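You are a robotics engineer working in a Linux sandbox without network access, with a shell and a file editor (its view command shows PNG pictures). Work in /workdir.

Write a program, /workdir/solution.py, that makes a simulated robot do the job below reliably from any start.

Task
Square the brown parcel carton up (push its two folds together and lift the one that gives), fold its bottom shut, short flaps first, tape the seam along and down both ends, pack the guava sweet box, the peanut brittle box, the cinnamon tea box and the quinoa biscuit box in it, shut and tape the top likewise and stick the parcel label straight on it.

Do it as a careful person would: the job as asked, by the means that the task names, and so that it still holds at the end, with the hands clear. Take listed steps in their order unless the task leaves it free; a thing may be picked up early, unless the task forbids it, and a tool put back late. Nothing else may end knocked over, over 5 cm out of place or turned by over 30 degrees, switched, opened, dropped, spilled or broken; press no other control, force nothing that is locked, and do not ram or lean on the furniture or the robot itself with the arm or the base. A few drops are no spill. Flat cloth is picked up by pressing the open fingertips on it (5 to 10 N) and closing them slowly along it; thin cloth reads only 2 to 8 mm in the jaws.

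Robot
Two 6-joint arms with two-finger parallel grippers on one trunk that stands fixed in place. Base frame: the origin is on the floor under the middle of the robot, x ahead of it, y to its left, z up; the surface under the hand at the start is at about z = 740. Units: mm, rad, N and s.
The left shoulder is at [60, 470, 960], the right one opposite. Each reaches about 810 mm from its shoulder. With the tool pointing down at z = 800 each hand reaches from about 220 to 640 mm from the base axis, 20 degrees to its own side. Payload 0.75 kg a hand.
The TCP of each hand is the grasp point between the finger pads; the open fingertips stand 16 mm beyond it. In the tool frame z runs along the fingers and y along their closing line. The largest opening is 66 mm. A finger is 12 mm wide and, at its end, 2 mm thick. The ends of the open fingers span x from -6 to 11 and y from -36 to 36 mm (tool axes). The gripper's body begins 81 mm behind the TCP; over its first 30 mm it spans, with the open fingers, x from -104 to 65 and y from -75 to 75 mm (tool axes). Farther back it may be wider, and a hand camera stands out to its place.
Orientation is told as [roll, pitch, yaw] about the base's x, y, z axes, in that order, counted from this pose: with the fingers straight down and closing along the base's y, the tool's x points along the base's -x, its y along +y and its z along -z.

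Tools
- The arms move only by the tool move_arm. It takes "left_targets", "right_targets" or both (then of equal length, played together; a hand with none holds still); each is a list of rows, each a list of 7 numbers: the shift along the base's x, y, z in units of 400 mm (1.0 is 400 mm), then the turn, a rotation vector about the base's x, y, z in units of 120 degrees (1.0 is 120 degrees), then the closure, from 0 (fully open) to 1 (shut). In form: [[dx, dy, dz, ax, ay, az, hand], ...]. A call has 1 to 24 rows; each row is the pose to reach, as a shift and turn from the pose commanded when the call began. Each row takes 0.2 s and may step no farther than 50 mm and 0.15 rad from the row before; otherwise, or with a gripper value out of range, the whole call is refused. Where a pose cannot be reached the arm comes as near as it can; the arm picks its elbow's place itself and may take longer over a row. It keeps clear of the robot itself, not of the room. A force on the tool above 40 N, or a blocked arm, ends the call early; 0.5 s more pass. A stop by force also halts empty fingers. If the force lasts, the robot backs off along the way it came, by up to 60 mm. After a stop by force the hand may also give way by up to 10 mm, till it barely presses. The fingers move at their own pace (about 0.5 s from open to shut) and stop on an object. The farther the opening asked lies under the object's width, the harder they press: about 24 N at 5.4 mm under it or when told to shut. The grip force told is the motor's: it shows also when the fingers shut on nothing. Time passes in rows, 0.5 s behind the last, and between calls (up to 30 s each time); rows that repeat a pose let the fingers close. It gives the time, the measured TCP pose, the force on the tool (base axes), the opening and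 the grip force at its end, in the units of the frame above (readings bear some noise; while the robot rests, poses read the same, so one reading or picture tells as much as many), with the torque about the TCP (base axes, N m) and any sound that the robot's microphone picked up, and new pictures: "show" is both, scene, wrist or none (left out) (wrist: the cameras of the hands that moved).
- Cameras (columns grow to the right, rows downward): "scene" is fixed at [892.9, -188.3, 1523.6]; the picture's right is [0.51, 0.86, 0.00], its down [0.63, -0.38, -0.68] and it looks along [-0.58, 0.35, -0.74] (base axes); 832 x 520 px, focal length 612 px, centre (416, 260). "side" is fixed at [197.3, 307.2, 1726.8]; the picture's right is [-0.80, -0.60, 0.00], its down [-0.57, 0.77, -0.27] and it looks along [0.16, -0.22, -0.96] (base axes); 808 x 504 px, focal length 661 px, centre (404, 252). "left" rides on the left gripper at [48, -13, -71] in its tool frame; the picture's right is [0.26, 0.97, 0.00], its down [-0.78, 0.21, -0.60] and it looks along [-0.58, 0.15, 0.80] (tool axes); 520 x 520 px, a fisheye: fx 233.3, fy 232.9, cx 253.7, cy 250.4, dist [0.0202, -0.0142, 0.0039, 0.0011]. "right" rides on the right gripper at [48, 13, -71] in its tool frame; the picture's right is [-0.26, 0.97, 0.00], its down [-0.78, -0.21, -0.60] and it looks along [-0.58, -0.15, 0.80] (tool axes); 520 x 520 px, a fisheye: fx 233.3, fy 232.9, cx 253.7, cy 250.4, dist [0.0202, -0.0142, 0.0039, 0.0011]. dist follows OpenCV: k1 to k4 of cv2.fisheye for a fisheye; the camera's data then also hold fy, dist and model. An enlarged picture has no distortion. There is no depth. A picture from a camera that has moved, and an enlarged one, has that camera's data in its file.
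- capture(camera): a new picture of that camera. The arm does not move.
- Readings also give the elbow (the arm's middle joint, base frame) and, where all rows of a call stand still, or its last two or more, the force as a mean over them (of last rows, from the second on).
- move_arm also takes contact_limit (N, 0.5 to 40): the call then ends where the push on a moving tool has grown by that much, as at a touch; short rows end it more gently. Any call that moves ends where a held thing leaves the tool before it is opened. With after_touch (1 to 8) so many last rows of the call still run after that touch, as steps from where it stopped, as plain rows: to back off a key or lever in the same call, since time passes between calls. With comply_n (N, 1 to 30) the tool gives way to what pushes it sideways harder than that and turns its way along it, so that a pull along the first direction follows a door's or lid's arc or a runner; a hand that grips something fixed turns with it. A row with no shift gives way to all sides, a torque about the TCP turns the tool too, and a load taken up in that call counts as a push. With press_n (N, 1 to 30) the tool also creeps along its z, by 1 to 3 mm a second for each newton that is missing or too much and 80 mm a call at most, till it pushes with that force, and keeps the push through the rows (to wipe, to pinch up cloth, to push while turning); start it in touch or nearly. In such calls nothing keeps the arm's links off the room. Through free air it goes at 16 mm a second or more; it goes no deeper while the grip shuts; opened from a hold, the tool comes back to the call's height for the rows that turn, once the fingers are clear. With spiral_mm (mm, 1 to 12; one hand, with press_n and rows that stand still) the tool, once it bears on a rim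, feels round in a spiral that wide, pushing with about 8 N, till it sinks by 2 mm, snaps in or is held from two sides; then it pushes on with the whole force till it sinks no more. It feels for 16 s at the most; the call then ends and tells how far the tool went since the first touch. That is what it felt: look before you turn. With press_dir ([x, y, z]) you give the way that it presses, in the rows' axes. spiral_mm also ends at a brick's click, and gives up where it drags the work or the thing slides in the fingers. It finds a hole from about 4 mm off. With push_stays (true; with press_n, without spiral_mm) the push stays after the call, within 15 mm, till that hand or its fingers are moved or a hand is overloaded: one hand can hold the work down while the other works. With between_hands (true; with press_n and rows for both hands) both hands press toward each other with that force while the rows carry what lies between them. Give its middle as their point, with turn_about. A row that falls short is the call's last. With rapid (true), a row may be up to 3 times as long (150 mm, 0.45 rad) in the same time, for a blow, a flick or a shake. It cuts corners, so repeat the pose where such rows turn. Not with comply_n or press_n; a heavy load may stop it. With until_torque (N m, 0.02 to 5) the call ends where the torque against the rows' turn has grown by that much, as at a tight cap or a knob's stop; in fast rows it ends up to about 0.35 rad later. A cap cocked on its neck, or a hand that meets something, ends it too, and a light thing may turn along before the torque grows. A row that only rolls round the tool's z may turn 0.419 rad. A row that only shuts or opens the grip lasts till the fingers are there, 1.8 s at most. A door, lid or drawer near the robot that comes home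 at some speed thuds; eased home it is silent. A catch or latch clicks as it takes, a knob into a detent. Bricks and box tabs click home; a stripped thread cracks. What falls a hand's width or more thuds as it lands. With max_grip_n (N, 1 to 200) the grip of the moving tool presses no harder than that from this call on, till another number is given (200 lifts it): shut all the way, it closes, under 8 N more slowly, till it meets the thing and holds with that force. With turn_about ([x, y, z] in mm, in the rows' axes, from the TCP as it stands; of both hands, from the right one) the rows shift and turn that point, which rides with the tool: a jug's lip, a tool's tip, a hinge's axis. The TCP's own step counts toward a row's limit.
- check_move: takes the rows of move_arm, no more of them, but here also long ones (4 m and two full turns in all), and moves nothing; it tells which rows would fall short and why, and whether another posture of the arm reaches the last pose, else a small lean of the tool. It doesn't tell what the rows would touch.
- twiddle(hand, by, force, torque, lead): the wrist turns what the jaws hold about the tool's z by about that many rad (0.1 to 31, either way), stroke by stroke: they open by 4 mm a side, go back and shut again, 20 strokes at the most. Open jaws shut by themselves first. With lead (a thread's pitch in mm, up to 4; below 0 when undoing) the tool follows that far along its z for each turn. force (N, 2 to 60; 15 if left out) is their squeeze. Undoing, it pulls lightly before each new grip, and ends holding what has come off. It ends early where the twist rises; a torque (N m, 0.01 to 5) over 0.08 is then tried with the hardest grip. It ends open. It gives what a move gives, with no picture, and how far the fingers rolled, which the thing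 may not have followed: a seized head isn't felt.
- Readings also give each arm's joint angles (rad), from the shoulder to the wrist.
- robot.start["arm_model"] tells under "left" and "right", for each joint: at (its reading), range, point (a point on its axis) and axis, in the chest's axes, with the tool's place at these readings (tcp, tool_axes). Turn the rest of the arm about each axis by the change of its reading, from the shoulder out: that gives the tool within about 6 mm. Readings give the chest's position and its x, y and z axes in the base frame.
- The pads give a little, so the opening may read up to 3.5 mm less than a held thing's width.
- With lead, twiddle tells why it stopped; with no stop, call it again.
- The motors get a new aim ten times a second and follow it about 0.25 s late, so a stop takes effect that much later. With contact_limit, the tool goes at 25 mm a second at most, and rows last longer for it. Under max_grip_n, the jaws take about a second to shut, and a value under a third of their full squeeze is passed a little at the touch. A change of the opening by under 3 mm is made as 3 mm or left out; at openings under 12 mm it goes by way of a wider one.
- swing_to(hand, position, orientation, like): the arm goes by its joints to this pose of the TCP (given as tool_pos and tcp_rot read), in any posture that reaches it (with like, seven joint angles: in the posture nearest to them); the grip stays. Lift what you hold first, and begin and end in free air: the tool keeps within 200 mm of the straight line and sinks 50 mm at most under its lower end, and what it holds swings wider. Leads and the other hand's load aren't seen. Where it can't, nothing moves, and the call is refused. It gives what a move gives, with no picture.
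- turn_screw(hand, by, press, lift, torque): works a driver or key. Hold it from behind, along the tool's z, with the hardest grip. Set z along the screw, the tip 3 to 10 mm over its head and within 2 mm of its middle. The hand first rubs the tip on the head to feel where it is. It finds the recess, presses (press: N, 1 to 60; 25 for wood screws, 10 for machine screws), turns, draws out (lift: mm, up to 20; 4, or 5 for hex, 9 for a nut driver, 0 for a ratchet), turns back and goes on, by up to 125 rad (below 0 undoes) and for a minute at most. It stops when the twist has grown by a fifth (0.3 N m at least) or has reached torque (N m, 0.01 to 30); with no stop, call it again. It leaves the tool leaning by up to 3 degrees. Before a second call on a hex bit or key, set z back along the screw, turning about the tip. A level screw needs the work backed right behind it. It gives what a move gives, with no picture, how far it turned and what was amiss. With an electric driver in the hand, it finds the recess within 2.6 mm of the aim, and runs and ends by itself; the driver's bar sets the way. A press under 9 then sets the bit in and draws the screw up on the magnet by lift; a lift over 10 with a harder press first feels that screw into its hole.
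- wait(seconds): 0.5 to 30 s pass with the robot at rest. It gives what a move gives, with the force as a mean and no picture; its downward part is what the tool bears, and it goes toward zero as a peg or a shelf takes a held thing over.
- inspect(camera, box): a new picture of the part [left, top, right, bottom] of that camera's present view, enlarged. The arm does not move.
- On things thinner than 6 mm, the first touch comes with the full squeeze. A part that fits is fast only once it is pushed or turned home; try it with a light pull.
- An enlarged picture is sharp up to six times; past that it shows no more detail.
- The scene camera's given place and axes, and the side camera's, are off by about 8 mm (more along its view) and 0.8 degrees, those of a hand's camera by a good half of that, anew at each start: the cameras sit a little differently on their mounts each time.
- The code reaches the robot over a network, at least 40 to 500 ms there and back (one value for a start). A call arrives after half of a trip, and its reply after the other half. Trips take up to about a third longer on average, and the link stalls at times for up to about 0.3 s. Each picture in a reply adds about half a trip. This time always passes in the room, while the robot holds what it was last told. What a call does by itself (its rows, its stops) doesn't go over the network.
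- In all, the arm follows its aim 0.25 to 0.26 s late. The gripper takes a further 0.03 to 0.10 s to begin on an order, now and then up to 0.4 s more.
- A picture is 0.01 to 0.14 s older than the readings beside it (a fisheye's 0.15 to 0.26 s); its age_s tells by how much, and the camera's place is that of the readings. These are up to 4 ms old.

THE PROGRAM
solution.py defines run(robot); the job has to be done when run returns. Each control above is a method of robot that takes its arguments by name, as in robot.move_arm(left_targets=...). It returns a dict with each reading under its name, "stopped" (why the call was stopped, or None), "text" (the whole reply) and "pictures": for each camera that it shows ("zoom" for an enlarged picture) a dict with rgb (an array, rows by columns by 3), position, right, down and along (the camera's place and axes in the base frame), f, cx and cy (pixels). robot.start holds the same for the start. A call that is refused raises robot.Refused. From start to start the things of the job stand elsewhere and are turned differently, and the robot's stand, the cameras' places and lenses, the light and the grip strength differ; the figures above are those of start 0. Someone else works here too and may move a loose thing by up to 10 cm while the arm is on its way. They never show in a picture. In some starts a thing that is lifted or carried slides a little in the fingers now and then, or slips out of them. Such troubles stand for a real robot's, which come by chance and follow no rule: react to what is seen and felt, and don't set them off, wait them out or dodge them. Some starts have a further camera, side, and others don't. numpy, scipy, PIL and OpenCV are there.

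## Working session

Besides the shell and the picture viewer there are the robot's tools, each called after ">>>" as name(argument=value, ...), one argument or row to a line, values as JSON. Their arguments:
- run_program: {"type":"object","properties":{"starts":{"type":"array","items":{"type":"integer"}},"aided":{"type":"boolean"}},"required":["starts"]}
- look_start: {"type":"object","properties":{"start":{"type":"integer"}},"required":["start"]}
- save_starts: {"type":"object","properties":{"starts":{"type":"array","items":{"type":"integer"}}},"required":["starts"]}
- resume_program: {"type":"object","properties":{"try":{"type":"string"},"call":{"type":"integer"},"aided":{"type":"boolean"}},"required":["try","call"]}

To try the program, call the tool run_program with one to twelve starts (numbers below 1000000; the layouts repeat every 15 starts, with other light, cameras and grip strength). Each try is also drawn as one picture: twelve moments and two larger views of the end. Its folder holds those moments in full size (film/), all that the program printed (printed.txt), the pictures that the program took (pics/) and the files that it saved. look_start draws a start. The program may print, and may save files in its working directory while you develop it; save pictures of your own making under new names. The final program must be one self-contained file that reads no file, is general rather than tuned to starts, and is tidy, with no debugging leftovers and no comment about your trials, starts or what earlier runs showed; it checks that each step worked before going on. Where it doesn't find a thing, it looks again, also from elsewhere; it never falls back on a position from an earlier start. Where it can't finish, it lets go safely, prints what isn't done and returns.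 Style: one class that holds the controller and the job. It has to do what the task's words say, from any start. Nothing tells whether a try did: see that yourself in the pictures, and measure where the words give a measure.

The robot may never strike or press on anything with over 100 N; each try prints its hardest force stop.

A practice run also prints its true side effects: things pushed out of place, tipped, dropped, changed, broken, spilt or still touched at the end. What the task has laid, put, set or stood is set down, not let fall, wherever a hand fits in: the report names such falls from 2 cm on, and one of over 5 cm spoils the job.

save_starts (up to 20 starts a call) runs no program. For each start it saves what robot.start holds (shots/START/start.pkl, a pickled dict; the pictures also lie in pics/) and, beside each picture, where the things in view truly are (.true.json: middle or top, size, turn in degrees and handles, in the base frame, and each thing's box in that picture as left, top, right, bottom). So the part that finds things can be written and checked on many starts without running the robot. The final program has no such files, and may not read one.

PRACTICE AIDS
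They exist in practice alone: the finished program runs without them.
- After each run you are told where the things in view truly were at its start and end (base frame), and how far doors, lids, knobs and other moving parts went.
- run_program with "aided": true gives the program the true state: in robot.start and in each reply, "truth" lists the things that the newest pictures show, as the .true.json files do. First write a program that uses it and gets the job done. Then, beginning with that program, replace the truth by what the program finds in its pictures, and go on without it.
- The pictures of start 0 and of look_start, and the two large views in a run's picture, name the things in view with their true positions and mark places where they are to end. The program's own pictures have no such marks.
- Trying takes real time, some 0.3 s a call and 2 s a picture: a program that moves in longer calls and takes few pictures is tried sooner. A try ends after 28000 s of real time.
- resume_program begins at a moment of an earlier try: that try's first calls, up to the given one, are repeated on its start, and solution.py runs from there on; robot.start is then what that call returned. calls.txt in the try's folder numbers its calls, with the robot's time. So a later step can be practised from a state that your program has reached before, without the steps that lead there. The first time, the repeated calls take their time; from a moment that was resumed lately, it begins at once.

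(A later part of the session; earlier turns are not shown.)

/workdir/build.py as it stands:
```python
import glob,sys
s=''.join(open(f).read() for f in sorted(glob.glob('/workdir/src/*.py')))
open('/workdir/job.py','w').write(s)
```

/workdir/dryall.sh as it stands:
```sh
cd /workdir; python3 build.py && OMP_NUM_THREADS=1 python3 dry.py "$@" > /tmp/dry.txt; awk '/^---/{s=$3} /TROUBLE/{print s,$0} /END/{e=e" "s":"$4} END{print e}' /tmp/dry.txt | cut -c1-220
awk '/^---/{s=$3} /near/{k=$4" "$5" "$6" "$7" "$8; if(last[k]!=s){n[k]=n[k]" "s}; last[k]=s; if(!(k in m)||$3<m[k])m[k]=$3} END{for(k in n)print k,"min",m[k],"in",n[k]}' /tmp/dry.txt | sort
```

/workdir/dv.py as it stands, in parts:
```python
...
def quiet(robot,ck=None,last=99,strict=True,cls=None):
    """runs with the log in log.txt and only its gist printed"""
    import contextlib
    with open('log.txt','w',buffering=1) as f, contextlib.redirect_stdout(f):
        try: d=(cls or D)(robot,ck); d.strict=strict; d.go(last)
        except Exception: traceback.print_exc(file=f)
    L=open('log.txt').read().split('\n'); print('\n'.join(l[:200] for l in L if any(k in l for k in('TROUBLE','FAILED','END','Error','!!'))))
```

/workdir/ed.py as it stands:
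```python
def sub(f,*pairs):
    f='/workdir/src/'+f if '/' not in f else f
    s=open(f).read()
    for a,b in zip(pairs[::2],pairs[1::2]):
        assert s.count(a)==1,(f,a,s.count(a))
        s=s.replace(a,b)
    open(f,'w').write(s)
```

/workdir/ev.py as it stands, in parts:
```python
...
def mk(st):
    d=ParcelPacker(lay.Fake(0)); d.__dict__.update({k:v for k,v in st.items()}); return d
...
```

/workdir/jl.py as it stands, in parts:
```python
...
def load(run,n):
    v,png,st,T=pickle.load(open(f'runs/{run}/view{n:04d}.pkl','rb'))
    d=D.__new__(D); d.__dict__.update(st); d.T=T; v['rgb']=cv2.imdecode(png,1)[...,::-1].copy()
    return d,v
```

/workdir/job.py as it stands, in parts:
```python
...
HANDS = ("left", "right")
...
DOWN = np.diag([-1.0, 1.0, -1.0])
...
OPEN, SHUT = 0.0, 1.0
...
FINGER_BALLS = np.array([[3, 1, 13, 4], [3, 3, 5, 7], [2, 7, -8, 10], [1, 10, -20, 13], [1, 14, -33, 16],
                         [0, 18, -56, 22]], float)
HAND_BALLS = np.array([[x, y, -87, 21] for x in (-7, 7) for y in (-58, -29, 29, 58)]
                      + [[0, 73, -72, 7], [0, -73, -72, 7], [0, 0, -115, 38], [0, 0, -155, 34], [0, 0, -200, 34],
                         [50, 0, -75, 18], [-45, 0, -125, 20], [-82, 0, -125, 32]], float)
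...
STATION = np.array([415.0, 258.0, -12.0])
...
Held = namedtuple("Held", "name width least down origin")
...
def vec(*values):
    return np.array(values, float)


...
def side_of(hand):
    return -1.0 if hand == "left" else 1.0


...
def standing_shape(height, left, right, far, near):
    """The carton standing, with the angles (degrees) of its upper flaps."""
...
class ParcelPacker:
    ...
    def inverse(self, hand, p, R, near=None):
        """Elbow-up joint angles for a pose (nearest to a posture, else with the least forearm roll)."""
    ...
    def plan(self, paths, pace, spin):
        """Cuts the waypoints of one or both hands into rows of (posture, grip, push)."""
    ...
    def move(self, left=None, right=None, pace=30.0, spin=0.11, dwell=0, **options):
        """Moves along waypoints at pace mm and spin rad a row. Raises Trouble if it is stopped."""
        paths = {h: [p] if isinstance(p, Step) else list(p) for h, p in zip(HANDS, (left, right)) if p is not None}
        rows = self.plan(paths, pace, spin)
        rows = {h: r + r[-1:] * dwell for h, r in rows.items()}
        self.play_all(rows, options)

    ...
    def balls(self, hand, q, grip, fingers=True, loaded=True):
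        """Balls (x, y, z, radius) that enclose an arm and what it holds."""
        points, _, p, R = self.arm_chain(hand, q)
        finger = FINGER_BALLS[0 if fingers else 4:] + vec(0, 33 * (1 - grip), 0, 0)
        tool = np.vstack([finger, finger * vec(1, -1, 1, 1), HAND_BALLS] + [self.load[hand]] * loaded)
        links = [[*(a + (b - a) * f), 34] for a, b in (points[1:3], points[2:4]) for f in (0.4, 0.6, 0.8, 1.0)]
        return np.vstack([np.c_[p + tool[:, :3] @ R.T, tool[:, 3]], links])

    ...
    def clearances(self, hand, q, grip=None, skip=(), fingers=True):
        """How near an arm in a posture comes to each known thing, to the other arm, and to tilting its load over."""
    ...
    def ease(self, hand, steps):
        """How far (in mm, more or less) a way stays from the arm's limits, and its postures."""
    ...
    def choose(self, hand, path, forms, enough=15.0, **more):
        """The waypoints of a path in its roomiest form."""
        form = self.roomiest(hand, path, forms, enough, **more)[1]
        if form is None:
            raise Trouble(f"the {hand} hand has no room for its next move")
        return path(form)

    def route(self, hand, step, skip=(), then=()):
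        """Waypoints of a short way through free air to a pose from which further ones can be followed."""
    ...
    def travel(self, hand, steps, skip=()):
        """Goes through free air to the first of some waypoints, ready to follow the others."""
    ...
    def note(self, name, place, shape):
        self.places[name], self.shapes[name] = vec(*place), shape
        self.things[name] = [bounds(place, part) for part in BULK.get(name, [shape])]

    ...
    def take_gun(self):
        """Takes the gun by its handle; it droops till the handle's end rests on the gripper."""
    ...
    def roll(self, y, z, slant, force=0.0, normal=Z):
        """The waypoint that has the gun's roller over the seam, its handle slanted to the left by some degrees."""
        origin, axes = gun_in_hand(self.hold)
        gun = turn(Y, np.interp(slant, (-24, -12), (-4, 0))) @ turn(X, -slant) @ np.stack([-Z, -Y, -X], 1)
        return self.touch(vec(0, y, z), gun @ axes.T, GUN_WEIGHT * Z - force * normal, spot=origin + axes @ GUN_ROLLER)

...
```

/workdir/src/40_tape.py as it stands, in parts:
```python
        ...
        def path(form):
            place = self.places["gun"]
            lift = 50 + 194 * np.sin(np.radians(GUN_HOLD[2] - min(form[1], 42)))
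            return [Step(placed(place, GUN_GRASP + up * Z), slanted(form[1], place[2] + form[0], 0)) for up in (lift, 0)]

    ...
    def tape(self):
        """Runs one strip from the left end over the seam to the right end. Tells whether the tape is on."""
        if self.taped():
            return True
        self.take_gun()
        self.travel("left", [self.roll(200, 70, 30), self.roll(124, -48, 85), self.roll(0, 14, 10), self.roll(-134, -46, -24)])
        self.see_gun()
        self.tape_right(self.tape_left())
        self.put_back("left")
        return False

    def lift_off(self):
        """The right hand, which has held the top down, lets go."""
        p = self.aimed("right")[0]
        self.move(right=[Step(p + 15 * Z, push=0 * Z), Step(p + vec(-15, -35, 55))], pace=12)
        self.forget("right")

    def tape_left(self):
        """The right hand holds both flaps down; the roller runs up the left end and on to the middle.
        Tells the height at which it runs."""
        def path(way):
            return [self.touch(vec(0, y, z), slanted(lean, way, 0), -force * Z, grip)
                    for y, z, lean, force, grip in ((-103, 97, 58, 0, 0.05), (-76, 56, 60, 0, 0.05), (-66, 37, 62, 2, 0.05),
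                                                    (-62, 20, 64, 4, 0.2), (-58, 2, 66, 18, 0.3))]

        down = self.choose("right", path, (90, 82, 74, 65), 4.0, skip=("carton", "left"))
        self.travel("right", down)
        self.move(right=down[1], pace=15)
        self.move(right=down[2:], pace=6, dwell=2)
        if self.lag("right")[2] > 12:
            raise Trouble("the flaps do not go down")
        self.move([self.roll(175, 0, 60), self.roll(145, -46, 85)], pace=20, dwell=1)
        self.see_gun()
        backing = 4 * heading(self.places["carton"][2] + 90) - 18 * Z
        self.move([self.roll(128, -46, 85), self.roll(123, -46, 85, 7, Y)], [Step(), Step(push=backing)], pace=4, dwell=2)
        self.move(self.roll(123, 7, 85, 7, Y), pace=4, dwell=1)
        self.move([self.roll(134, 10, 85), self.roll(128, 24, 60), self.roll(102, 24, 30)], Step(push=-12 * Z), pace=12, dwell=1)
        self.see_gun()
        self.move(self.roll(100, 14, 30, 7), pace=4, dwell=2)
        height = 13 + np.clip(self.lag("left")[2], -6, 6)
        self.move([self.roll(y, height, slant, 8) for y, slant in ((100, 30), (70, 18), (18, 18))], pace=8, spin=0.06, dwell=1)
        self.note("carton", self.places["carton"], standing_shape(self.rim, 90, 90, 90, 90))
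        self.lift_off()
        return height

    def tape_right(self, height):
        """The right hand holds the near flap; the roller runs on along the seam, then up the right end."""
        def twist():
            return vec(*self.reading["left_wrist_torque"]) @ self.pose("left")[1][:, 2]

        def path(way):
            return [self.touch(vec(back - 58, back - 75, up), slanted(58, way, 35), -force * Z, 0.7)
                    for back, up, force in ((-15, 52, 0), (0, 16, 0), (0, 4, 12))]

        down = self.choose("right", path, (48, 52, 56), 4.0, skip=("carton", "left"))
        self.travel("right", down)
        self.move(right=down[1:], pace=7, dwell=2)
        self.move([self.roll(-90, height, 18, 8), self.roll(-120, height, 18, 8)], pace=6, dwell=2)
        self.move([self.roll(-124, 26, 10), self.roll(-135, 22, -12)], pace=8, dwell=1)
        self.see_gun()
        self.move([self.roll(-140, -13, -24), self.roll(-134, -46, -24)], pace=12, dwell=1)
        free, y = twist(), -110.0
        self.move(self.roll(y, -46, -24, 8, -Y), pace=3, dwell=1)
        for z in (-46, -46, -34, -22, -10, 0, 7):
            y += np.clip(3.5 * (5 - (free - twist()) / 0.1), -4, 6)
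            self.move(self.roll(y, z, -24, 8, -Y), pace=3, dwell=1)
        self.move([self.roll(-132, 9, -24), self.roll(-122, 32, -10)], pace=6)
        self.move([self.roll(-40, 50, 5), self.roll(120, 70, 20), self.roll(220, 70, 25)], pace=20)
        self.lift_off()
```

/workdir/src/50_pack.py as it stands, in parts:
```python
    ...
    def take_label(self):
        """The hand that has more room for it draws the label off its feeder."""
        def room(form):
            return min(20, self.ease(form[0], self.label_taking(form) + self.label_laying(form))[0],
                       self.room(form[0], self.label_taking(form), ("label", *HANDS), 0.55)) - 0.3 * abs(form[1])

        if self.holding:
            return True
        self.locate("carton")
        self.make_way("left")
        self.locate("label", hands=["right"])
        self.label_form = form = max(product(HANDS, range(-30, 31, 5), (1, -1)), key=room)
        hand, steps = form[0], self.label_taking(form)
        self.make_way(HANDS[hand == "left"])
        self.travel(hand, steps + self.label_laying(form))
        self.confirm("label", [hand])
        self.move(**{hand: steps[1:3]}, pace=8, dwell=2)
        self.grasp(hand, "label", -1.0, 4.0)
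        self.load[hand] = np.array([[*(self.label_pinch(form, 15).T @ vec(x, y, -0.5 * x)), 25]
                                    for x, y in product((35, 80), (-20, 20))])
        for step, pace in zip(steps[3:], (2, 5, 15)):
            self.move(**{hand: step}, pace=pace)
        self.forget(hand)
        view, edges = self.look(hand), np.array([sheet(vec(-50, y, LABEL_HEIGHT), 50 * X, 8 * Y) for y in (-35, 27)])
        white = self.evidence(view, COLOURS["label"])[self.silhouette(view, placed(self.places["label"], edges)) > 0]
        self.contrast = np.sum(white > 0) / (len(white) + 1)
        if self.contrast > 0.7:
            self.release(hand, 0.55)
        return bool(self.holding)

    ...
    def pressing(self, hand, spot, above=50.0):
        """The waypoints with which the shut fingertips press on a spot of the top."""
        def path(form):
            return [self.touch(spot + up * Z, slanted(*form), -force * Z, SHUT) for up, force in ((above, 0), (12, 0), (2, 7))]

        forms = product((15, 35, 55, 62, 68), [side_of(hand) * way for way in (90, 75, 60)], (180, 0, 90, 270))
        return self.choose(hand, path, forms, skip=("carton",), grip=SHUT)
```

```bash
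cd /workdir; cat > e1.py <<'EOF'
from ed import sub
sub('50_pack.py','''("label", *HANDS), 0.55)) - 0.3 * abs(form[1])
''','''("label", *HANDS), 0.55)
                       ) - 0.3 * abs(form[1]) + 7 * side_of(form[0])
''','''"""The hand that has more room for it draws the label off its feeder."""''','''"""Draws the label off its feeder; with the right hand if it has room, since the left one pins better."""''',
'''product((15, 35, 55, 62, 68), [side_of(hand) * way for way in (90, 75, 60)], (180, 0, 90, 270))
        return self.choose(hand, path, forms, skip=("carton",), grip=SHUT)''','''product((15, 35, 52, 56, 60, 64), [side_of(hand) * way for way in (90, 75, 60)], (180, 0, 90, 270))
        return self.choose(hand, path, forms, 8.0, grip=SHUT)''')
EOF
python3 e1.py; python3 build.py; cat > t60.py <<'EOF'
from ev import *
for k,c in ((32,'s07'),(32,'s19'),(33,'s07'),(35,'s19')):
    d=mk(pickle.load(open(glob.glob(f'runs/077_start{k}/{c}_*')[0],'rb')))
    d.note('carton',STATION,standing_shape(d.rim,90,90,90,90)); d.play_all=lambda rows,o:[d.aim.__setitem__(h,r[-1][0]) for h,r in rows.items()]
    d.gun_is_over=lambda:0; d.confirm=lambda *a:0; d.travel=lambda h,st,skip=():d.aim.__setitem__(h,d.route(h,st[0],skip,st[1:])[-1].joints); d.gun_home=None
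    d.grasp=lambda h,n,a,b,o:d.holding.__setitem__(h,Held(n,22,16,Z,o)); d.aim['right']=d.inverse('right',vec(300,-400,1100),DOWN); d.take_gun(); d.grip['left']=.68
    home=d.aim['left'].copy()
    for park in ((200,70,30),(190,62-d.rim,85),(190,62-d.rim,70),(215,62-d.rim,60),(215,62-d.rim,40),(215,80-d.rim,25),(190,-46,85)):
        d.aim['left']=home
        try:
            st=[d.roll(*park),d.roll(145,-46,85),d.roll(124,-48,85),d.roll(0,14,10),d.roll(-134,-46,-24)]
            r=d.route('left',st[0],(),st[1:]); rows=d.plan({'left':r},30,.11)['left']; B=np.array([d.balls('left',q,.68)[len(FINGER_BALLS)*2+len(HAND_BALLS):][:7] for q,*_ in rows])
            print(k,c,park,'ease %.0f'%d.ease('left',st[:2])[0],'rows',len(rows),'gun z mean %.0f max %.0f'%(B[...,2].mean()-740,B[...,2].mean(1).max()-740),'minbend %.2f'%min(abs(q[4]) for q,*_ in rows),'gap',min((round(g),n) for n,g in d.clearances('left',rows[-1][0]).items()))
        except Trouble as e: print(k,c,park,e)
EOF
python3 t60.py
```

```text
32 s07 (200, 70, 30) ease 40 rows 37 gun z mean 254 max 323 minbend 0.28 gap (41, 'tilt')
32 s07 (190, -115.0, 85) ease 37 rows 38 gun z mean 188 max 242 minbend 0.39 gap (-68, 'tilt')
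32 s07 (190, -115.0, 70) ease 40 rows 36 gun z mean 181 max 225 minbend 0.31 gap (-32, 'tilt')
32 s07 (215, -115.0, 60) ease 40 rows 31 gun z mean 144 max 174 minbend 0.30 gap (-10, 'tilt')
32 s07 (215, -115.0, 40) ease 40 rows 36 gun z mean 133 max 153 minbend 0.30 gap (27, 'tilt')
32 s07 (215, -97.0, 25) ease 40 rows 40 gun z mean 248 max 410 minbend 0.30 gap (41, 'carton')
32 s07 (190, -46, 85) ease 40 rows 33 gun z mean 139 max 176 minbend 0.38 gap (-68, 'tilt')
32 s19 (200, 70, 30) ease 40 rows 35 gun z mean 222 max 261 minbend 0.29 gap (41, 'tilt')
32 s19 (190, -41.0, 85) ease 37 rows 71 gun z mean 184 max 255 minbend 0.29 gap (-68, 'tilt')
32 s19 (190, -41.0, 70) ease 40 rows 28 gun z mean 153 max 181 minbend 0.35 gap (-32, 'tilt')
32 s19 (215, -41.0, 60) ease 40 rows 32 gun z mean 146 max 174 minbend 0.31 gap (-10, 'tilt')
32 s19 (215, -41.0, 40) ease 40 rows 34 gun z mean 169 max 212 minbend 0.41 gap (27, 'tilt')
32 s19 (215, -23.0, 25) ease 40 rows 39 gun z mean 207 max 251 minbend 0.29 gap (47, 'tilt')
32 s19 (190, -46, 85) ease 35 rows 71 gun z mean 182 max 255 minbend 0.29 gap (-68, 'tilt')
33 s07 (200, 70, 30) ease 40 rows 43 gun z mean 222 max 323 minbend 0.17 gap (41, 'tilt')
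33 s07 (190, -115.0, 85) ease 33 rows 63 gun z mean 164 max 258 minbend 0.29 gap (-68, 'tilt')
33 s07 (190, -115.0, 70) ease 40 rows 57 gun z mean 156 max 227 minbend 0.28 gap (-32, 'tilt')
33 s07 (215, -115.0, 60) ease 40 rows 52 gun z mean 149 max 220 minbend 0.29 gap (-10, 'tilt')
33 s07 (215, -115.0, 40) ease 40 rows 52 gun z mean 179 max 254 minbend 0.28 gap (27, 'tilt')
33 s07 (215, -97.0, 25) ease 40 rows 37 gun z mean 159 max 213 minbend 0.28 gap (41, 'carton')
33 s07 (190, -46, 85) ease 40 rows 60 gun z mean 163 max 231 minbend 0.28 gap (-68, 'tilt')
35 s19 (200, 70, 30) ease 40 rows 32 gun z mean 218 max 249 minbend 0.40 gap (41, 'tilt')
35 s19 (190, -41.0, 85) ease 40 rows 29 gun z mean 148 max 202 minbend 0.39 gap (-68, 'tilt')
35 s19 (190, -41.0, 70) ease 40 rows 30 gun z mean 139 max 155 minbend 0.40 gap (-32, 'tilt')
35 s19 (215, -41.0, 60) ease 40 rows 30 gun z mean 169 max 209 minbend 0.42 gap (-10, 'tilt')
35 s19 (215, -41.0, 40) ease 40 rows 32 gun z mean 148 max 163 minbend 0.40 gap (27, 'tilt')
35 s19 (215, -23.0, 25) ease 40 rows 33 gun z mean 176 max 208 minbend 0.40 gap (47, 'tilt')
35 s19 (190, -46, 85) ease 38 rows 29 gun z mean 145 max 199 minbend 0.39 gap (-68, 'tilt')
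```

```bash
cd /workdir; cat > e1.py <<'EOF'
from ed import sub
sub('40_tape.py','''        self.travel("left", [self.roll(200, 70, 30), self.roll(124, -48, 85),''','''        self.travel("left", [self.roll(215, 62 - self.rim, 40), self.roll(124, -48, 85),''',
'''self.move([self.roll(175, 0, 60), self.roll(145, -46, 85)]''','''self.move([self.roll(180, -46, 65), self.roll(145, -46, 85)]''',
'''self.roll(120, 70, 20), self.roll(220, 70, 25)], pace=20)
        self.lift_off()
''','''self.roll(120, 60, 20), self.roll(215, 50, 30),
                   self.roll(215, 62 - self.rim, 40)], pace=20)
        self.lift_off()
''')
EOF
python3 e1.py; bash dryall.sh 2>&1 | grep -v swing | cut -c1-120 | awk '{k=$0; gsub(/[-0-9.]+/,"",k); c[k]++; if(c[k]<=2||/END|FAIL|TROU/) print}' | head -70
cat > solution.py <<'EOF'
import sys; sys.path.insert(0,'/workdir')
from dv import *
def run(robot): quiet(robot,strict=False)
EOF
cp solution.py sol_dev.py
```

```text
 0:24 1:24 2:24 3:24 4:24 5:24 6:24 7:24 8:24 9:24 10:24 11:24 12:24 13:24 14:24
background left put_back 1774  min -37 in  9
background left put_back 1775  min -37 in  9
background left take_gun 1439  min -37 in  9
background left travel 701  min -37 in  9
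label right carry 1579  min -1 in  2
label right grasp 26  min 7 in  2
lim left grasp 26  min 6 in  5
quinoa biscuit box right slide min 8 in  5
reach left carry 1579  min 3 in  5 9
reach left carry 1584  min 3 in  5 9
reach left stand_up 1186  min 6 in  1 4 5
reach left travel 701  min 3 in  5 9
reach right carry 1579  min 8 in  10
reach right carry 1584  min 8 in  10
reach right travel 701  min 8 in  10
table left both 1122  min 4 in  1 2 3 4 5 6 7 8 9 10 11 12 13 14
```

>>> run_program(
  starts=[42,43,44,45,46,47,48,49,50,51,52,53],
  aided=true,
)

```text
start 42: the program ran to its end; ended at 1213 s after 463 calls; force stops 0; side effects: none; picture: runs/083_start42/film.png
truly, at the start (base frame, mm): guava sweet box middle [505.0, -161.0, 768.0], turned 104.0 degrees; brown parcel carton inside top [484.0, 322.0, 818.0], turned -97.0 degrees; peanut brittle box middle [478.0, -52.0, 766.0], turned 104.0 degrees; cinnamon tea box middle [421.0, -181.0, 769.0], turned 104.0 degrees; quinoa biscuit box middle [395.0, -72.0, 767.0], turned 104.0 degrees; parcel label middle [650.0, -76.0, 815.0], turned -75.0 degrees; brown parcel carton back bottom flap middle [421.0, 179.0, 751.0], turned to 0.0 degrees (shut 90.0, open 0.0); brown parcel carton front bottom flap middle [440.0, 327.0, 742.0], turned to 0.0 degrees (shut 90.0, open 0.0); brown parcel carton left bottom flap middle [448.0, 362.0, 748.0], turned to 0.0 degrees (shut 90.0, open 0.0); brown parcel carton right bottom flap middle [421.0, 143.0, 744.0], turned to -0.0 degrees (shut 90.0, open 0.0); brown parcel carton back wall middle [509.0, 168.0, 751.0], turned to 178.0 degrees (shut 90.0, open 0.0); brown parcel carton left wall middle [533.0, 351.0, 748.0], turned to 2.0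 degrees (shut 90.0, open 0.0); brown parcel carton right wall middle [505.0, 133.0, 744.0], turned to 2.0 degrees (shut 90.0, open 0.0); brown parcel carton back top flap middle [598.0, 156.0, 751.0], turned to 0.0 degrees (shut 90.0, open 0.0); brown parcel carton front top flap middle [616.0, 305.0, 742.0], turned to 0.0 degrees (shut 90.0, open 0.0); brown parcel carton left top flap middle [617.0, 340.0, 748.0], turned to 0.0 degrees (shut 90.0, open 0.0)
truly, at the end (base frame, mm): brown parcel carton middle [505.0, 314.0, 792.0], turned -102.0 degrees; guava sweet box middle [477.0, -125.0, 789.0], turned 56.0 degrees; brown parcel carton inside top [430.0, 330.0, 748.0], turned -102.0 degrees; peanut brittle box middle [478.0, -52.0, 766.0], turned 104.0 degrees; cinnamon tea box middle [421.0, -181.0, 769.0], turned 104.0 degrees; quinoa biscuit box middle [395.0, -72.0, 767.0], turned 104.0 degrees; parcel label middle [650.0, -76.0, 815.0], turned -75.0 degrees; brown parcel carton back top flap middle [355.0, 341.0, 881.0], turned to 1.2 degrees (shut 90.0, open 0.0); brown parcel carton left top flap middle [453.0, 437.0, 877.0], turned to 0.0 degrees (shut 90.0, open 0.0); brown parcel carton right top flap middle [406.0, 218.0, 877.0], turned to 0.0 degrees (shut 90.0, open 0.0); brown parcel carton front top flap middle [505.0, 314.0, 881.0], turned to 0.8 degrees (shut 90.0, open 0.0); brown parcel carton back wall middle [354.0, 341.0, 792.0], turned to 92.3 degrees (shut 90.0, open 0.0); brown parcel carton left wall middle [453.0, 437.0, 792.0], turned to 87.7 degrees (shut 90.0, open 0.0); brown parcel carton right wall middle [406.0, 218.0, 792.0], turned to 87.7 degrees (shut 90.0, open 0.0); brown parcel carton back bottom flap middle [391.0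, 333.0, 742.0], turned to 90.1 degrees (shut 90.0, open 0.0); brown parcel carton left bottom flap middle [446.0, 399.0, 746.0], turned to 89.9 degrees (shut 90.0, open 0.0)
truly, parts that move: brown parcel carton back bottom flap turns from 90 (shut) to 0 (open) degrees: 0 at the start, -3 to 90.3 on the way, 90.1 at the end; brown parcel carton front bottom flap turns from 90 (shut) to 0 (open) degrees: 0 at the start, 0 to 90.3 on the way, 90.2 at the end; brown parcel carton left bottom flap turns from 90 (shut) to 0 (open) degrees: 0 at the start, 0 to 140.8 on the way, 89.9 at the end; brown parcel carton right bottom flap turns from 90 (shut) to 0 (open) degrees: -0 at the start, -0 to 143.2 on the way, 89.9 at the end; brown parcel carton back wall turns from 90 (shut) to 0 (open) degrees: 178 at the start, 45 to 178 on the way, 92.3 at the end; brown parcel carton left wall turns from 90 (shut) to 0 (open) degrees: 2 at the start, 2 to 135 on the way, 87.7 at the end; brown parcel carton right wall turns from 90 (shut) to 0 (open) degrees: 2 at the start, 2 to 135 on the way, 87.7 at the end; brown parcel carton back top flap turns from 90 (shut) to 0 (open) degrees: 0 at the start, -0.3 to 2.3 on the way, 1.2 at the end
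 369 TROUBLE the guava sweet box seems to have moved [('<lambda>', 1833), ('pack', 1627), ('hand_over', 1649)]
 388 TROUBLE the guava sweet box has come down on something [('<lambda>', 1833), ('pack', 1627), ('hand_over', 1649)]
 409 TROUBLE the guava sweet box cannot be found [('<lambda>', 1833), ('pack', 1622), ('locate', 958)]
 422 TROUBLE the guava sweet box cannot be found [('<lambda>', 1833), ('pack', 1622), ('locate', 958)]
 435 TROUBLE the guava sweet box cannot be found [('<lambda>', 1833), ('pack', 1622), ('locate', 958)]
 448 TROUBLE the guava sweet box cannot be found [('<lambda>', 1833), ('pack', 1622), ('locate', 958)]
 461 TROUBLE the guava sweet box cannot be found [('<lambda>', 1833), ('pack', 1622), ('locate', 958)]
 461 FAILED pack the guava sweet box the guava sweet box cannot be found
 463 END stage 11 t=1213

start 43: the program ran to its end; ended at 464 s after 193 calls; force stops 0; side effects: none; picture: runs/083_start43/film.png
truly, at the start (base frame, mm): guava sweet box middle [447.0, -311.0, 768.0], turned 88.0 degrees; brown parcel carton inside top [443.0, 248.0, 818.0], turned -115.0 degrees; peanut brittle box middle [451.0, -199.0, 766.0], turned 88.0 degrees; cinnamon tea box middle [361.0, -308.0, 769.0], turned 88.0 degrees; quinoa biscuit box middle [365.0, -196.0, 767.0], turned 88.0 degrees; parcel label middle [594.0, -101.0, 815.0], turned -84.0 degrees; brown parcel carton back bottom flap middle [339.0, 131.0, 751.0], turned to 0.0 degrees (shut 90.0, open 0.0); brown parcel carton right bottom flap middle [328.0, 97.0, 744.0], turned to -0.0 degrees (shut 90.0, open 0.0); brown parcel carton right wall middle [405.0, 61.0, 744.0], turned to 2.0 degrees (shut 90.0, open 0.0); brown parcel carton back wall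 middle [420.0, 93.0, 751.0], turned to 178.0 degrees (shut 90.0, open 0.0); brown parcel carton front bottom flap middle [403.0, 266.0, 742.0], turned to 0.0 degrees (shut 90.0, open 0.0); brown parcel carton left bottom flap middle [421.0, 297.0, 748.0], turned to 0.0 degrees (shut 90.0, open 0.0); brown parcel carton right top flap middle [482.0, 25.0, 744.0], turned to -0.0 degrees (shut 90.0, open 0.0); goods board middle [406.0, -253.0, 744.0], turned 88.0 degrees; brown parcel carton left wall middle [498.0, 261.0, 748.0], turned to 2.0 degrees (shut 90.0, open 0.0); brown parcel carton back top flap middle [500.0, 56.0, 751.0], turned to 0.0 degrees (shut 90.0, open 0.0)
truly, at the end (base frame, mm): brown parcel carton middle [342.0, 275.0, 866.0], turned -102.0 degrees; guava sweet box middle [447.0, -311.0, 768.0], turned 88.0 degrees; brown parcel carton inside top [417.0, 258.0, 911.0], turned -102.0 degrees; peanut brittle box middle [451.0, -199.0, 766.0], turned 88.0 degrees; cinnamon tea box middle [361.0, -308.0, 769.0], turned 88.0 degrees; quinoa biscuit box middle [365.0, -196.0, 767.0], turned 88.0 degrees; parcel label middle [594.0, -101.0, 815.0], turned -84.0 degrees; brown parcel carton right bottom flap middle [402.0, 183.0, 914.0], turned to 88.7 degrees (shut 90.0, open 0.0); brown parcel carton right wall middle [392.0, 146.0, 866.0], turned to 87.7 degrees (shut 90.0, open 0.0); brown parcel carton front bottom flap middle [370.0, 269.0, 942.0], turned to 48.9 degrees (shut 90.0, open 0.0); brown parcel carton back bottom flap middle [461.0, 243.0, 940.0], turned to 53.1 degrees (shut 90.0, open 0.0); brown parcel carton left bottom flap middle [430.0, 328.0, 914.0], turned to 88.6 degrees (shut 90.0, open 0.0); brown parcel carton left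 wall middle [440.0, 365.0, 866.0], turned to 87.7 degrees (shut 90.0, open 0.0); brown parcel carton right top flap middle [392.0, 146.0, 782.0], turned to -0.0 degrees (shut 90.0, open 0.0); brown parcel carton back wall middle [490.0, 236.0, 866.0], turned to 92.3 degrees (shut 90.0, open 0.0); brown parcel carton front top flap middle [341.0, 275.0, 778.0], turned to -0.9 degrees (shut 90.0, open 0.0)
truly, parts that move: brown parcel carton back bottom flap turns from 90 (shut) to 0 (open) degrees: 0 at the start, -5.5 to 90.3 on the way, 53.1 at the end; brown parcel carton right bottom flap turns from 90 (shut) to 0 (open) degrees: -0 at the start, -0 to 141.5 on the way, 88.7 at the end; brown parcel carton right wall turns from 90 (shut) to 0 (open) degrees: 2 at the start, 2 to 135 on the way, 87.7 at the end; brown parcel carton back wall turns from 90 (shut) to 0 (open) degrees: 178 at the start, 45 to 178 on the way, 92.3 at the end; brown parcel carton front bottom flap turns from 90 (shut) to 0 (open) degrees: 0 at the start, -0.5 to 90.3 on the way, 48.9 at the end; brown parcel carton left bottom flap turns from 90 (shut) to 0 (open) degrees: 0 at the start, 0 to 140.3 on the way, 88.6 at the end; brown parcel carton right top flap turns from 90 (shut) to 0 (open) degrees: -0 at the start, -0 to -0 on the way, -0 at the end; brown parcel carton left wall turns from 90 (shut) to 0 (open) degrees: 2 at the start, 2 to 135 on the way, 87.7 at the end
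TypeError: 'NoneType' object is not subscriptable

start 44: the program ran to its end; ended at 425 s after 190 calls; force stops 0; side effects: none; picture: runs/083_start44/film.png
truly, at the start (base frame, mm): brown parcel carton middle [428.0, 264.0, 742.0], turned -88.0 degrees; guava sweet box middle [429.0, -196.0, 768.0], turned 95.0 degrees; brown parcel carton inside top [383.0, 262.0, 818.0], turned -88.0 degrees; peanut brittle box middle [419.0, -84.0, 766.0], turned 95.0 degrees; cinnamon tea box middle [343.0, -204.0, 769.0], turned 95.0 degrees; quinoa biscuit box middle [333.0, -92.0, 767.0], turned 95.0 degrees; parcel label middle [597.0, -66.0, 815.0], turned -67.0 degrees; brown parcel carton left wall middle [426.0, 299.0, 748.0], turned to 2.0 degrees (shut 90.0, open 0.0); brown parcel carton left top flap middle [511.0, 302.0, 748.0], turned to 0.0 degrees (shut 90.0, open 0.0); goods board middle [381.0, -144.0, 744.0], turned 95.0 degrees; brown parcel carton left bottom flap middle [341.0, 295.0, 748.0], turned to 0.0 degrees (shut 90.0, open 0.0); brown parcel carton front top flap middle [516.0, 267.0, 742.0], turned to 0.0 degrees (shut 90.0, open 0.0); brown parcel carton front bottom flap middle [339.0, 260.0, 742.0], turned to 0.0 degrees (shut 90.0, open 0.0); brown parcel carton back bottom flap middle [345.0, 110.0, 751.0], turned to 0.0 degrees (shut 90.0, open 0.0); red tape gun middle [473.0, 572.0, 769.0], turned 4.0 degrees; brown parcel carton back wall middle [433.0, 114.0, 751.0], turned to 178.0 degrees (shut 90.0, open 0.0)
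truly, at the end (base frame, mm): brown parcel carton middle [346.0, 277.0, 866.0], turned -98.0 degrees; guava sweet box middle [429.0, -196.0, 768.0], turned 95.0 degrees; brown parcel carton inside top [422.0, 266.0, 911.0], turned -98.0 degrees; peanut brittle box middle [419.0, -84.0, 766.0], turned 95.0 degrees; cinnamon tea box middle [343.0, -204.0, 769.0], turned 95.0 degrees; quinoa biscuit box middle [333.0, -92.0, 767.0], turned 95.0 degrees; parcel label middle [597.0, -66.0, 815.0], turned -67.0 degrees; brown parcel carton right bottom flap middle [412.0, 190.0, 914.0], turned to 88.7 degrees (shut 90.0, open 0.0); brown parcel carton right wall middle [406.0, 152.0, 866.0], turned to 87.8 degrees (shut 90.0, open 0.0); brown parcel carton front bottom flap middle [375.0, 273.0, 942.0], turned to 48.8 degrees (shut 90.0, open 0.0); brown parcel carton back bottom flap middle [467.0, 254.0, 940.0], turned to 53.1 degrees (shut 90.0, open 0.0); brown parcel carton right top flap middle [405.0, 152.0, 782.0], turned to -0.0 degrees (shut 90.0, open 0.0); brown parcel carton left bottom flap middle [432.0, 336.0, 914.0], turned to 88.5 degrees (shut 90.0, open 0.0); brown parcel carton back wall middle [498.0, 249.0, 866.0], turned to 92.2 degrees (shut 90.0, open 0.0); brown parcel carton left wall middle [439.0, 374.0, 866.0], turned to 87.8 degrees (shut 90.0, open 0.0); brown parcel carton front top flap middle [346.0, 277.0, 778.0], turned to -0.7 degrees (shut 90.0, open 0.0)
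truly, parts that move: brown parcel carton left wall turns from 90 (shut) to 0 (open) degrees: 2 at the start, 2 to 135 on the way, 87.8 at the end; brown parcel carton left top flap turns from 90 (shut) to 0 (open) degrees: 0 at the start, 0 to 0 on the way, 0 at the end; brown parcel carton left bottom flap turns from 90 (shut) to 0 (open) degrees: 0 at the start, 0 to 140.9 on the way, 88.5 at the end; brown parcel carton front top flap turns from 90 (shut) to 0 (open) degrees: 0 at the start, -0.7 to 0.6 on the way, -0.7 at the end; brown parcel carton front bottom flap turns from 90 (shut) to 0 (open) degrees: 0 at the start, 0 to 90.3 on the way, 48.8 at the end; brown parcel carton back bottom flap turns from 90 (shut) to 0 (open) degrees: 0 at the start, -4.2 to 90.3 on the way, 53.1 at the end; brown parcel carton back wall turns from 90 (shut) to 0 (open) degrees: 178 at the start, 45 to 178 on the way, 92.2 at the end; brown parcel carton back top flap turns from 90 (shut) to 0 (open) degrees: 0 at the start, 0 to 3.1 on the way, 2 at the end
TypeError: 'NoneType' object is not subscriptable

start 45: the program ran to its end; ended at 1701 s after 720 calls; force stops 0; side effects: none; picture: runs/083_start45/film.png
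truly, at the start (base frame, mm): brown parcel carton middle [411.0, 283.0, 742.0], turned -56.0 degrees; guava sweet box middle [348.0, -59.0, 768.0], turned -92.0 degrees; brown parcel carton inside top [374.0, 258.0, 818.0], turned -56.0 degrees; peanut brittle box middle [344.0, -171.0, 766.0], turned -92.0 degrees; cinnamon tea box middle [434.0, -62.0, 769.0], turned -92.0 degrees; quinoa biscuit box middle [430.0, -174.0, 767.0], turned -92.0 degrees; parcel label middle [548.0, -21.0, 815.0], turned -96.0 degrees; goods board middle [389.0, -116.0, 744.0], turned -92.0 degrees; brown parcel carton back bottom flap middle [420.0, 109.0, 751.0], turned to 0.0 degrees (shut 90.0, open 0.0); label feeder middle [574.0, -24.0, 777.0], turned -96.0 degrees; brown parcel carton left bottom flap middle [321.0, 265.0, 748.0], turned to 0.0 degrees (shut 90.0, open 0.0); brown parcel carton front bottom flap middle [337.0, 233.0, 742.0], turned to 0.0 degrees (shut 90.0, open 0.0); brown parcel carton left wall middle [391.0, 312.0, 748.0], turned to 2.0 degrees (shut 90.0, open 0.0); brown parcel carton back wall middle [494.0, 158.0, 751.0], turned to 178.0 degrees (shut 90.0, open 0.0); brown parcel carton left top flap middle [462.0, 359.0, 748.0], turned to 0.0 degrees (shut 90.0, open 0.0); brown parcel carton front top flap middle [485.0, 332.0, 742.0], turned to 0.0 degrees (shut 90.0, open 0.0)
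truly, at the end (base frame, mm): brown parcel carton middle [487.0, 243.0, 792.0], turned -103.0 degrees; guava sweet box middle [466.0, 310.0, 766.0], turned 70.0 degrees; brown parcel carton inside top [412.0, 261.0, 748.0], turned -103.0 degrees; peanut brittle box middle [436.0, 196.0, 765.0], turned 81.0 degrees; cinnamon tea box middle [387.0, 327.0, 767.0], turned -100.0 degrees; quinoa biscuit box middle [356.0, 215.0, 765.0], turned 74.0 degrees; parcel label middle [384.0, 269.0, 845.0], turned -14.0 degrees; brown parcel carton back top flap middle [373.0, 266.0, 843.0], turned to 90.3 degrees (shut 90.0, open 0.0); brown parcel carton left top flap middle [429.0, 330.0, 839.0], turned to 90.0 degrees (shut 90.0, open 0.0); brown parcel carton front top flap middle [449.0, 252.0, 843.0], turned to 90.2 degrees (shut 90.0, open 0.0); brown parcel carton back wall middle [336.0, 275.0, 792.0], turned to 91.8 degrees (shut 90.0, open 0.0); brown parcel carton left wall middle [437.0, 368.0, 792.0], turned to 88.2 degrees (shut 90.0, open 0.0); brown parcel carton right top flap middle [393.0, 188.0, 839.0], turned to 90.0 degrees (shut 90.0, open 0.0); brown parcel carton left bottom flap middle [429.0, 330.0, 745.0], turned to 89.7 degrees (shut 90.0, open 0.0); brown parcel carton back bottom flap middle [373.0, 266.0, 742.0], turned to 90.0 degrees (shut 90.0, open 0.0); brown parcel carton right wall middle [385.0, 150.0, 792.0], turned to 88.2 degrees (shut 90.0, open 0.0)
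truly, parts that move: brown parcel carton back bottom flap turns from 90 (shut) to 0 (open) degrees: 0 at the start, -3.7 to 90.3 on the way, 90 at the end; brown parcel carton left bottom flap turns from 90 (shut) to 0 (open) degrees: 0 at the start, -1.7 to 142.3 on the way, 89.7 at the end; brown parcel carton front bottom flap turns from 90 (shut) to 0 (open) degrees: 0 at the start, 0 to 90.3 on the way, 90 at the end; brown parcel carton left wall turns from 90 (shut) to 0 (open) degrees: 2 at the start, 2 to 135 on the way, 88.2 at the end; brown parcel carton back wall turns from 90 (shut) to 0 (open) degrees: 178 at the start, 45 to 178 on the way, 91.8 at the end; brown parcel carton left top flap turns from 90 (shut) to 0 (open) degrees: 0 at the start, -0.8 to 132.4 on the way, 90 at the end; brown parcel carton front top flap turns from 90 (shut) to 0 (open) degrees: 0 at the start, -4.6 to 90.3 on the way, 90.2 at the end; brown parcel carton back top flap turns from 90 (shut) to 0 (open) degrees: 0 at the start, -0.9 to 90.3 on the way, 90.3 at the end
 720 END stage 24 t=1701

start 46: the program ran to its end; ended at 2006 s after 789 calls; force stops 0; side effects: none; picture: runs/083_start46/film.png
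truly, at the start (base frame, mm): guava sweet box middle [366.0, 4.0, 768.0], turned -104.0 degrees; brown parcel carton inside top [406.0, 357.0, 818.0], turned -91.0 degrees; peanut brittle box middle [340.0, -105.0, 766.0], turned -104.0 degrees; cinnamon tea box middle [450.0, -17.0, 769.0], turned -104.0 degrees; quinoa biscuit box middle [424.0, -126.0, 767.0], turned -104.0 degrees; parcel label middle [562.0, 5.0, 815.0], turned -102.0 degrees; brown parcel carton left wall middle [451.0, 392.0, 748.0], turned to 2.0 degrees (shut 90.0, open 0.0); brown parcel carton left bottom flap middle [366.0, 393.0, 748.0], turned to 0.0 degrees (shut 90.0, open 0.0); brown parcel carton front bottom flap middle [362.0, 358.0, 742.0], turned to 0.0 degrees (shut 90.0, open 0.0); brown parcel carton left top flap middle [536.0, 391.0, 748.0], turned to 0.0 degrees (shut 90.0, open 0.0); brown parcel carton front top flap middle [539.0, 355.0, 742.0], turned to 0.0 degrees (shut 90.0, open 0.0); red tape gun middle [476.0, 631.0, 769.0], turned 8.0 degrees; goods board middle [395.0, -61.0, 744.0], turned -104.0 degrees; brown parcel carton back wall middle [449.0, 207.0, 751.0], turned to 178.0 degrees (shut 90.0, open 0.0); brown parcel carton back bottom flap middle [360.0, 208.0, 751.0], turned to 0.0 degrees (shut 90.0, open 0.0); brown parcel carton back top flap middle [537.0, 206.0, 751.0], turned to 0.0 degrees (shut 90.0, open 0.0)
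truly, at the end (base frame, mm): brown parcel carton middle [487.0, 242.0, 792.0], turned -103.0 degrees; guava sweet box middle [468.0, 301.0, 766.0], turned -104.0 degrees; brown parcel carton inside top [412.0, 259.0, 748.0], turned -103.0 degrees; peanut brittle box middle [439.0, 191.0, 765.0], turned 82.0 degrees; cinnamon tea box middle [387.0, 325.0, 767.0], turned -100.0 degrees; quinoa biscuit box middle [357.0, 210.0, 765.0], turned -105.0 degrees; parcel label middle [382.0, 265.0, 845.0], turned -13.0 degrees; brown parcel carton left top flap middle [429.0, 328.0, 839.0], turned to 90.0 degrees (shut 90.0, open 0.0); brown parcel carton back top flap middle [373.0, 263.0, 843.0], turned to 90.3 degrees (shut 90.0, open 0.0); brown parcel carton front top flap middle [450.0, 250.0, 843.0], turned to 90.1 degrees (shut 90.0, open 0.0); brown parcel carton back wall middle [336.0, 272.0, 792.0], turned to 91.9 degrees (shut 90.0, open 0.0); brown parcel carton left wall middle [437.0, 366.0, 792.0], turned to 88.1 degrees (shut 90.0, open 0.0); brown parcel carton right top flap middle [394.0, 185.0, 839.0], turned to 90.0 degrees (shut 90.0, open 0.0); brown parcel carton left bottom flap middle [429.0, 328.0, 745.0], turned to 89.7 degrees (shut 90.0, open 0.0); brown parcel carton back bottom flap middle [373.0, 263.0, 742.0], turned to 90.0 degrees (shut 90.0, open 0.0); brown parcel carton right wall middle [386.0, 148.0, 792.0], turned to 88.1 degrees (shut 90.0, open 0.0)
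truly, parts that move: brown parcel carton left wall turns from 90 (shut) to 0 (open) degrees: 2 at the start, 2 to 135 on the way, 88.1 at the end; brown parcel carton left bottom flap turns from 90 (shut) to 0 (open) degrees: 0 at the start, 0 to 141 on the way, 89.7 at the end; brown parcel carton front bottom flap turns from 90 (shut) to 0 (open) degrees: 0 at the start, -0.6 to 90.3 on the way, 90 at the end; brown parcel carton left top flap turns from 90 (shut) to 0 (open) degrees: 0 at the start, -1 to 132.6 on the way, 90 at the end; brown parcel carton front top flap turns from 90 (shut) to 0 (open) degrees: 0 at the start, -3.2 to 90.3 on the way, 90.1 at the end; brown parcel carton back wall turns from 90 (shut) to 0 (open) degrees: 178 at the start, 45 to 178 on the way, 91.9 at the end; brown parcel carton back bottom flap turns from 90 (shut) to 0 (open) degrees: 0 at the start, -2.6 to 90.3 on the way, 90 at the end; brown parcel carton back top flap turns from 90 (shut) to 0 (open) degrees: 0 at the start, -1.5 to 90.3 on the way, 90.3 at the end
 459 TROUBLE the quinoa biscuit box seems to have moved [('<lambda>', 1833), ('pack', 1627), ('hand_over', 1649)]
 475 !! stopped in row 5 (right hand): the held thing left the tool; the commanded pose is now the measured one
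 476 TROUBLE the quinoa biscuit box has slipped from the right hand [('<lambda>', 1833), ('pack', 1627), ('hand_over', 1649)]
 630 TROUBLE the tape gun lies upside down [('tape', 1473), ('take_gun', 1426)]
 789 END stage 24 t=2006

start 47: the program ran to its end; ended at 1706 s after 762 calls; force stops 2, the hardest at 43 N; side effects: none; picture: runs/083_start47/film.png
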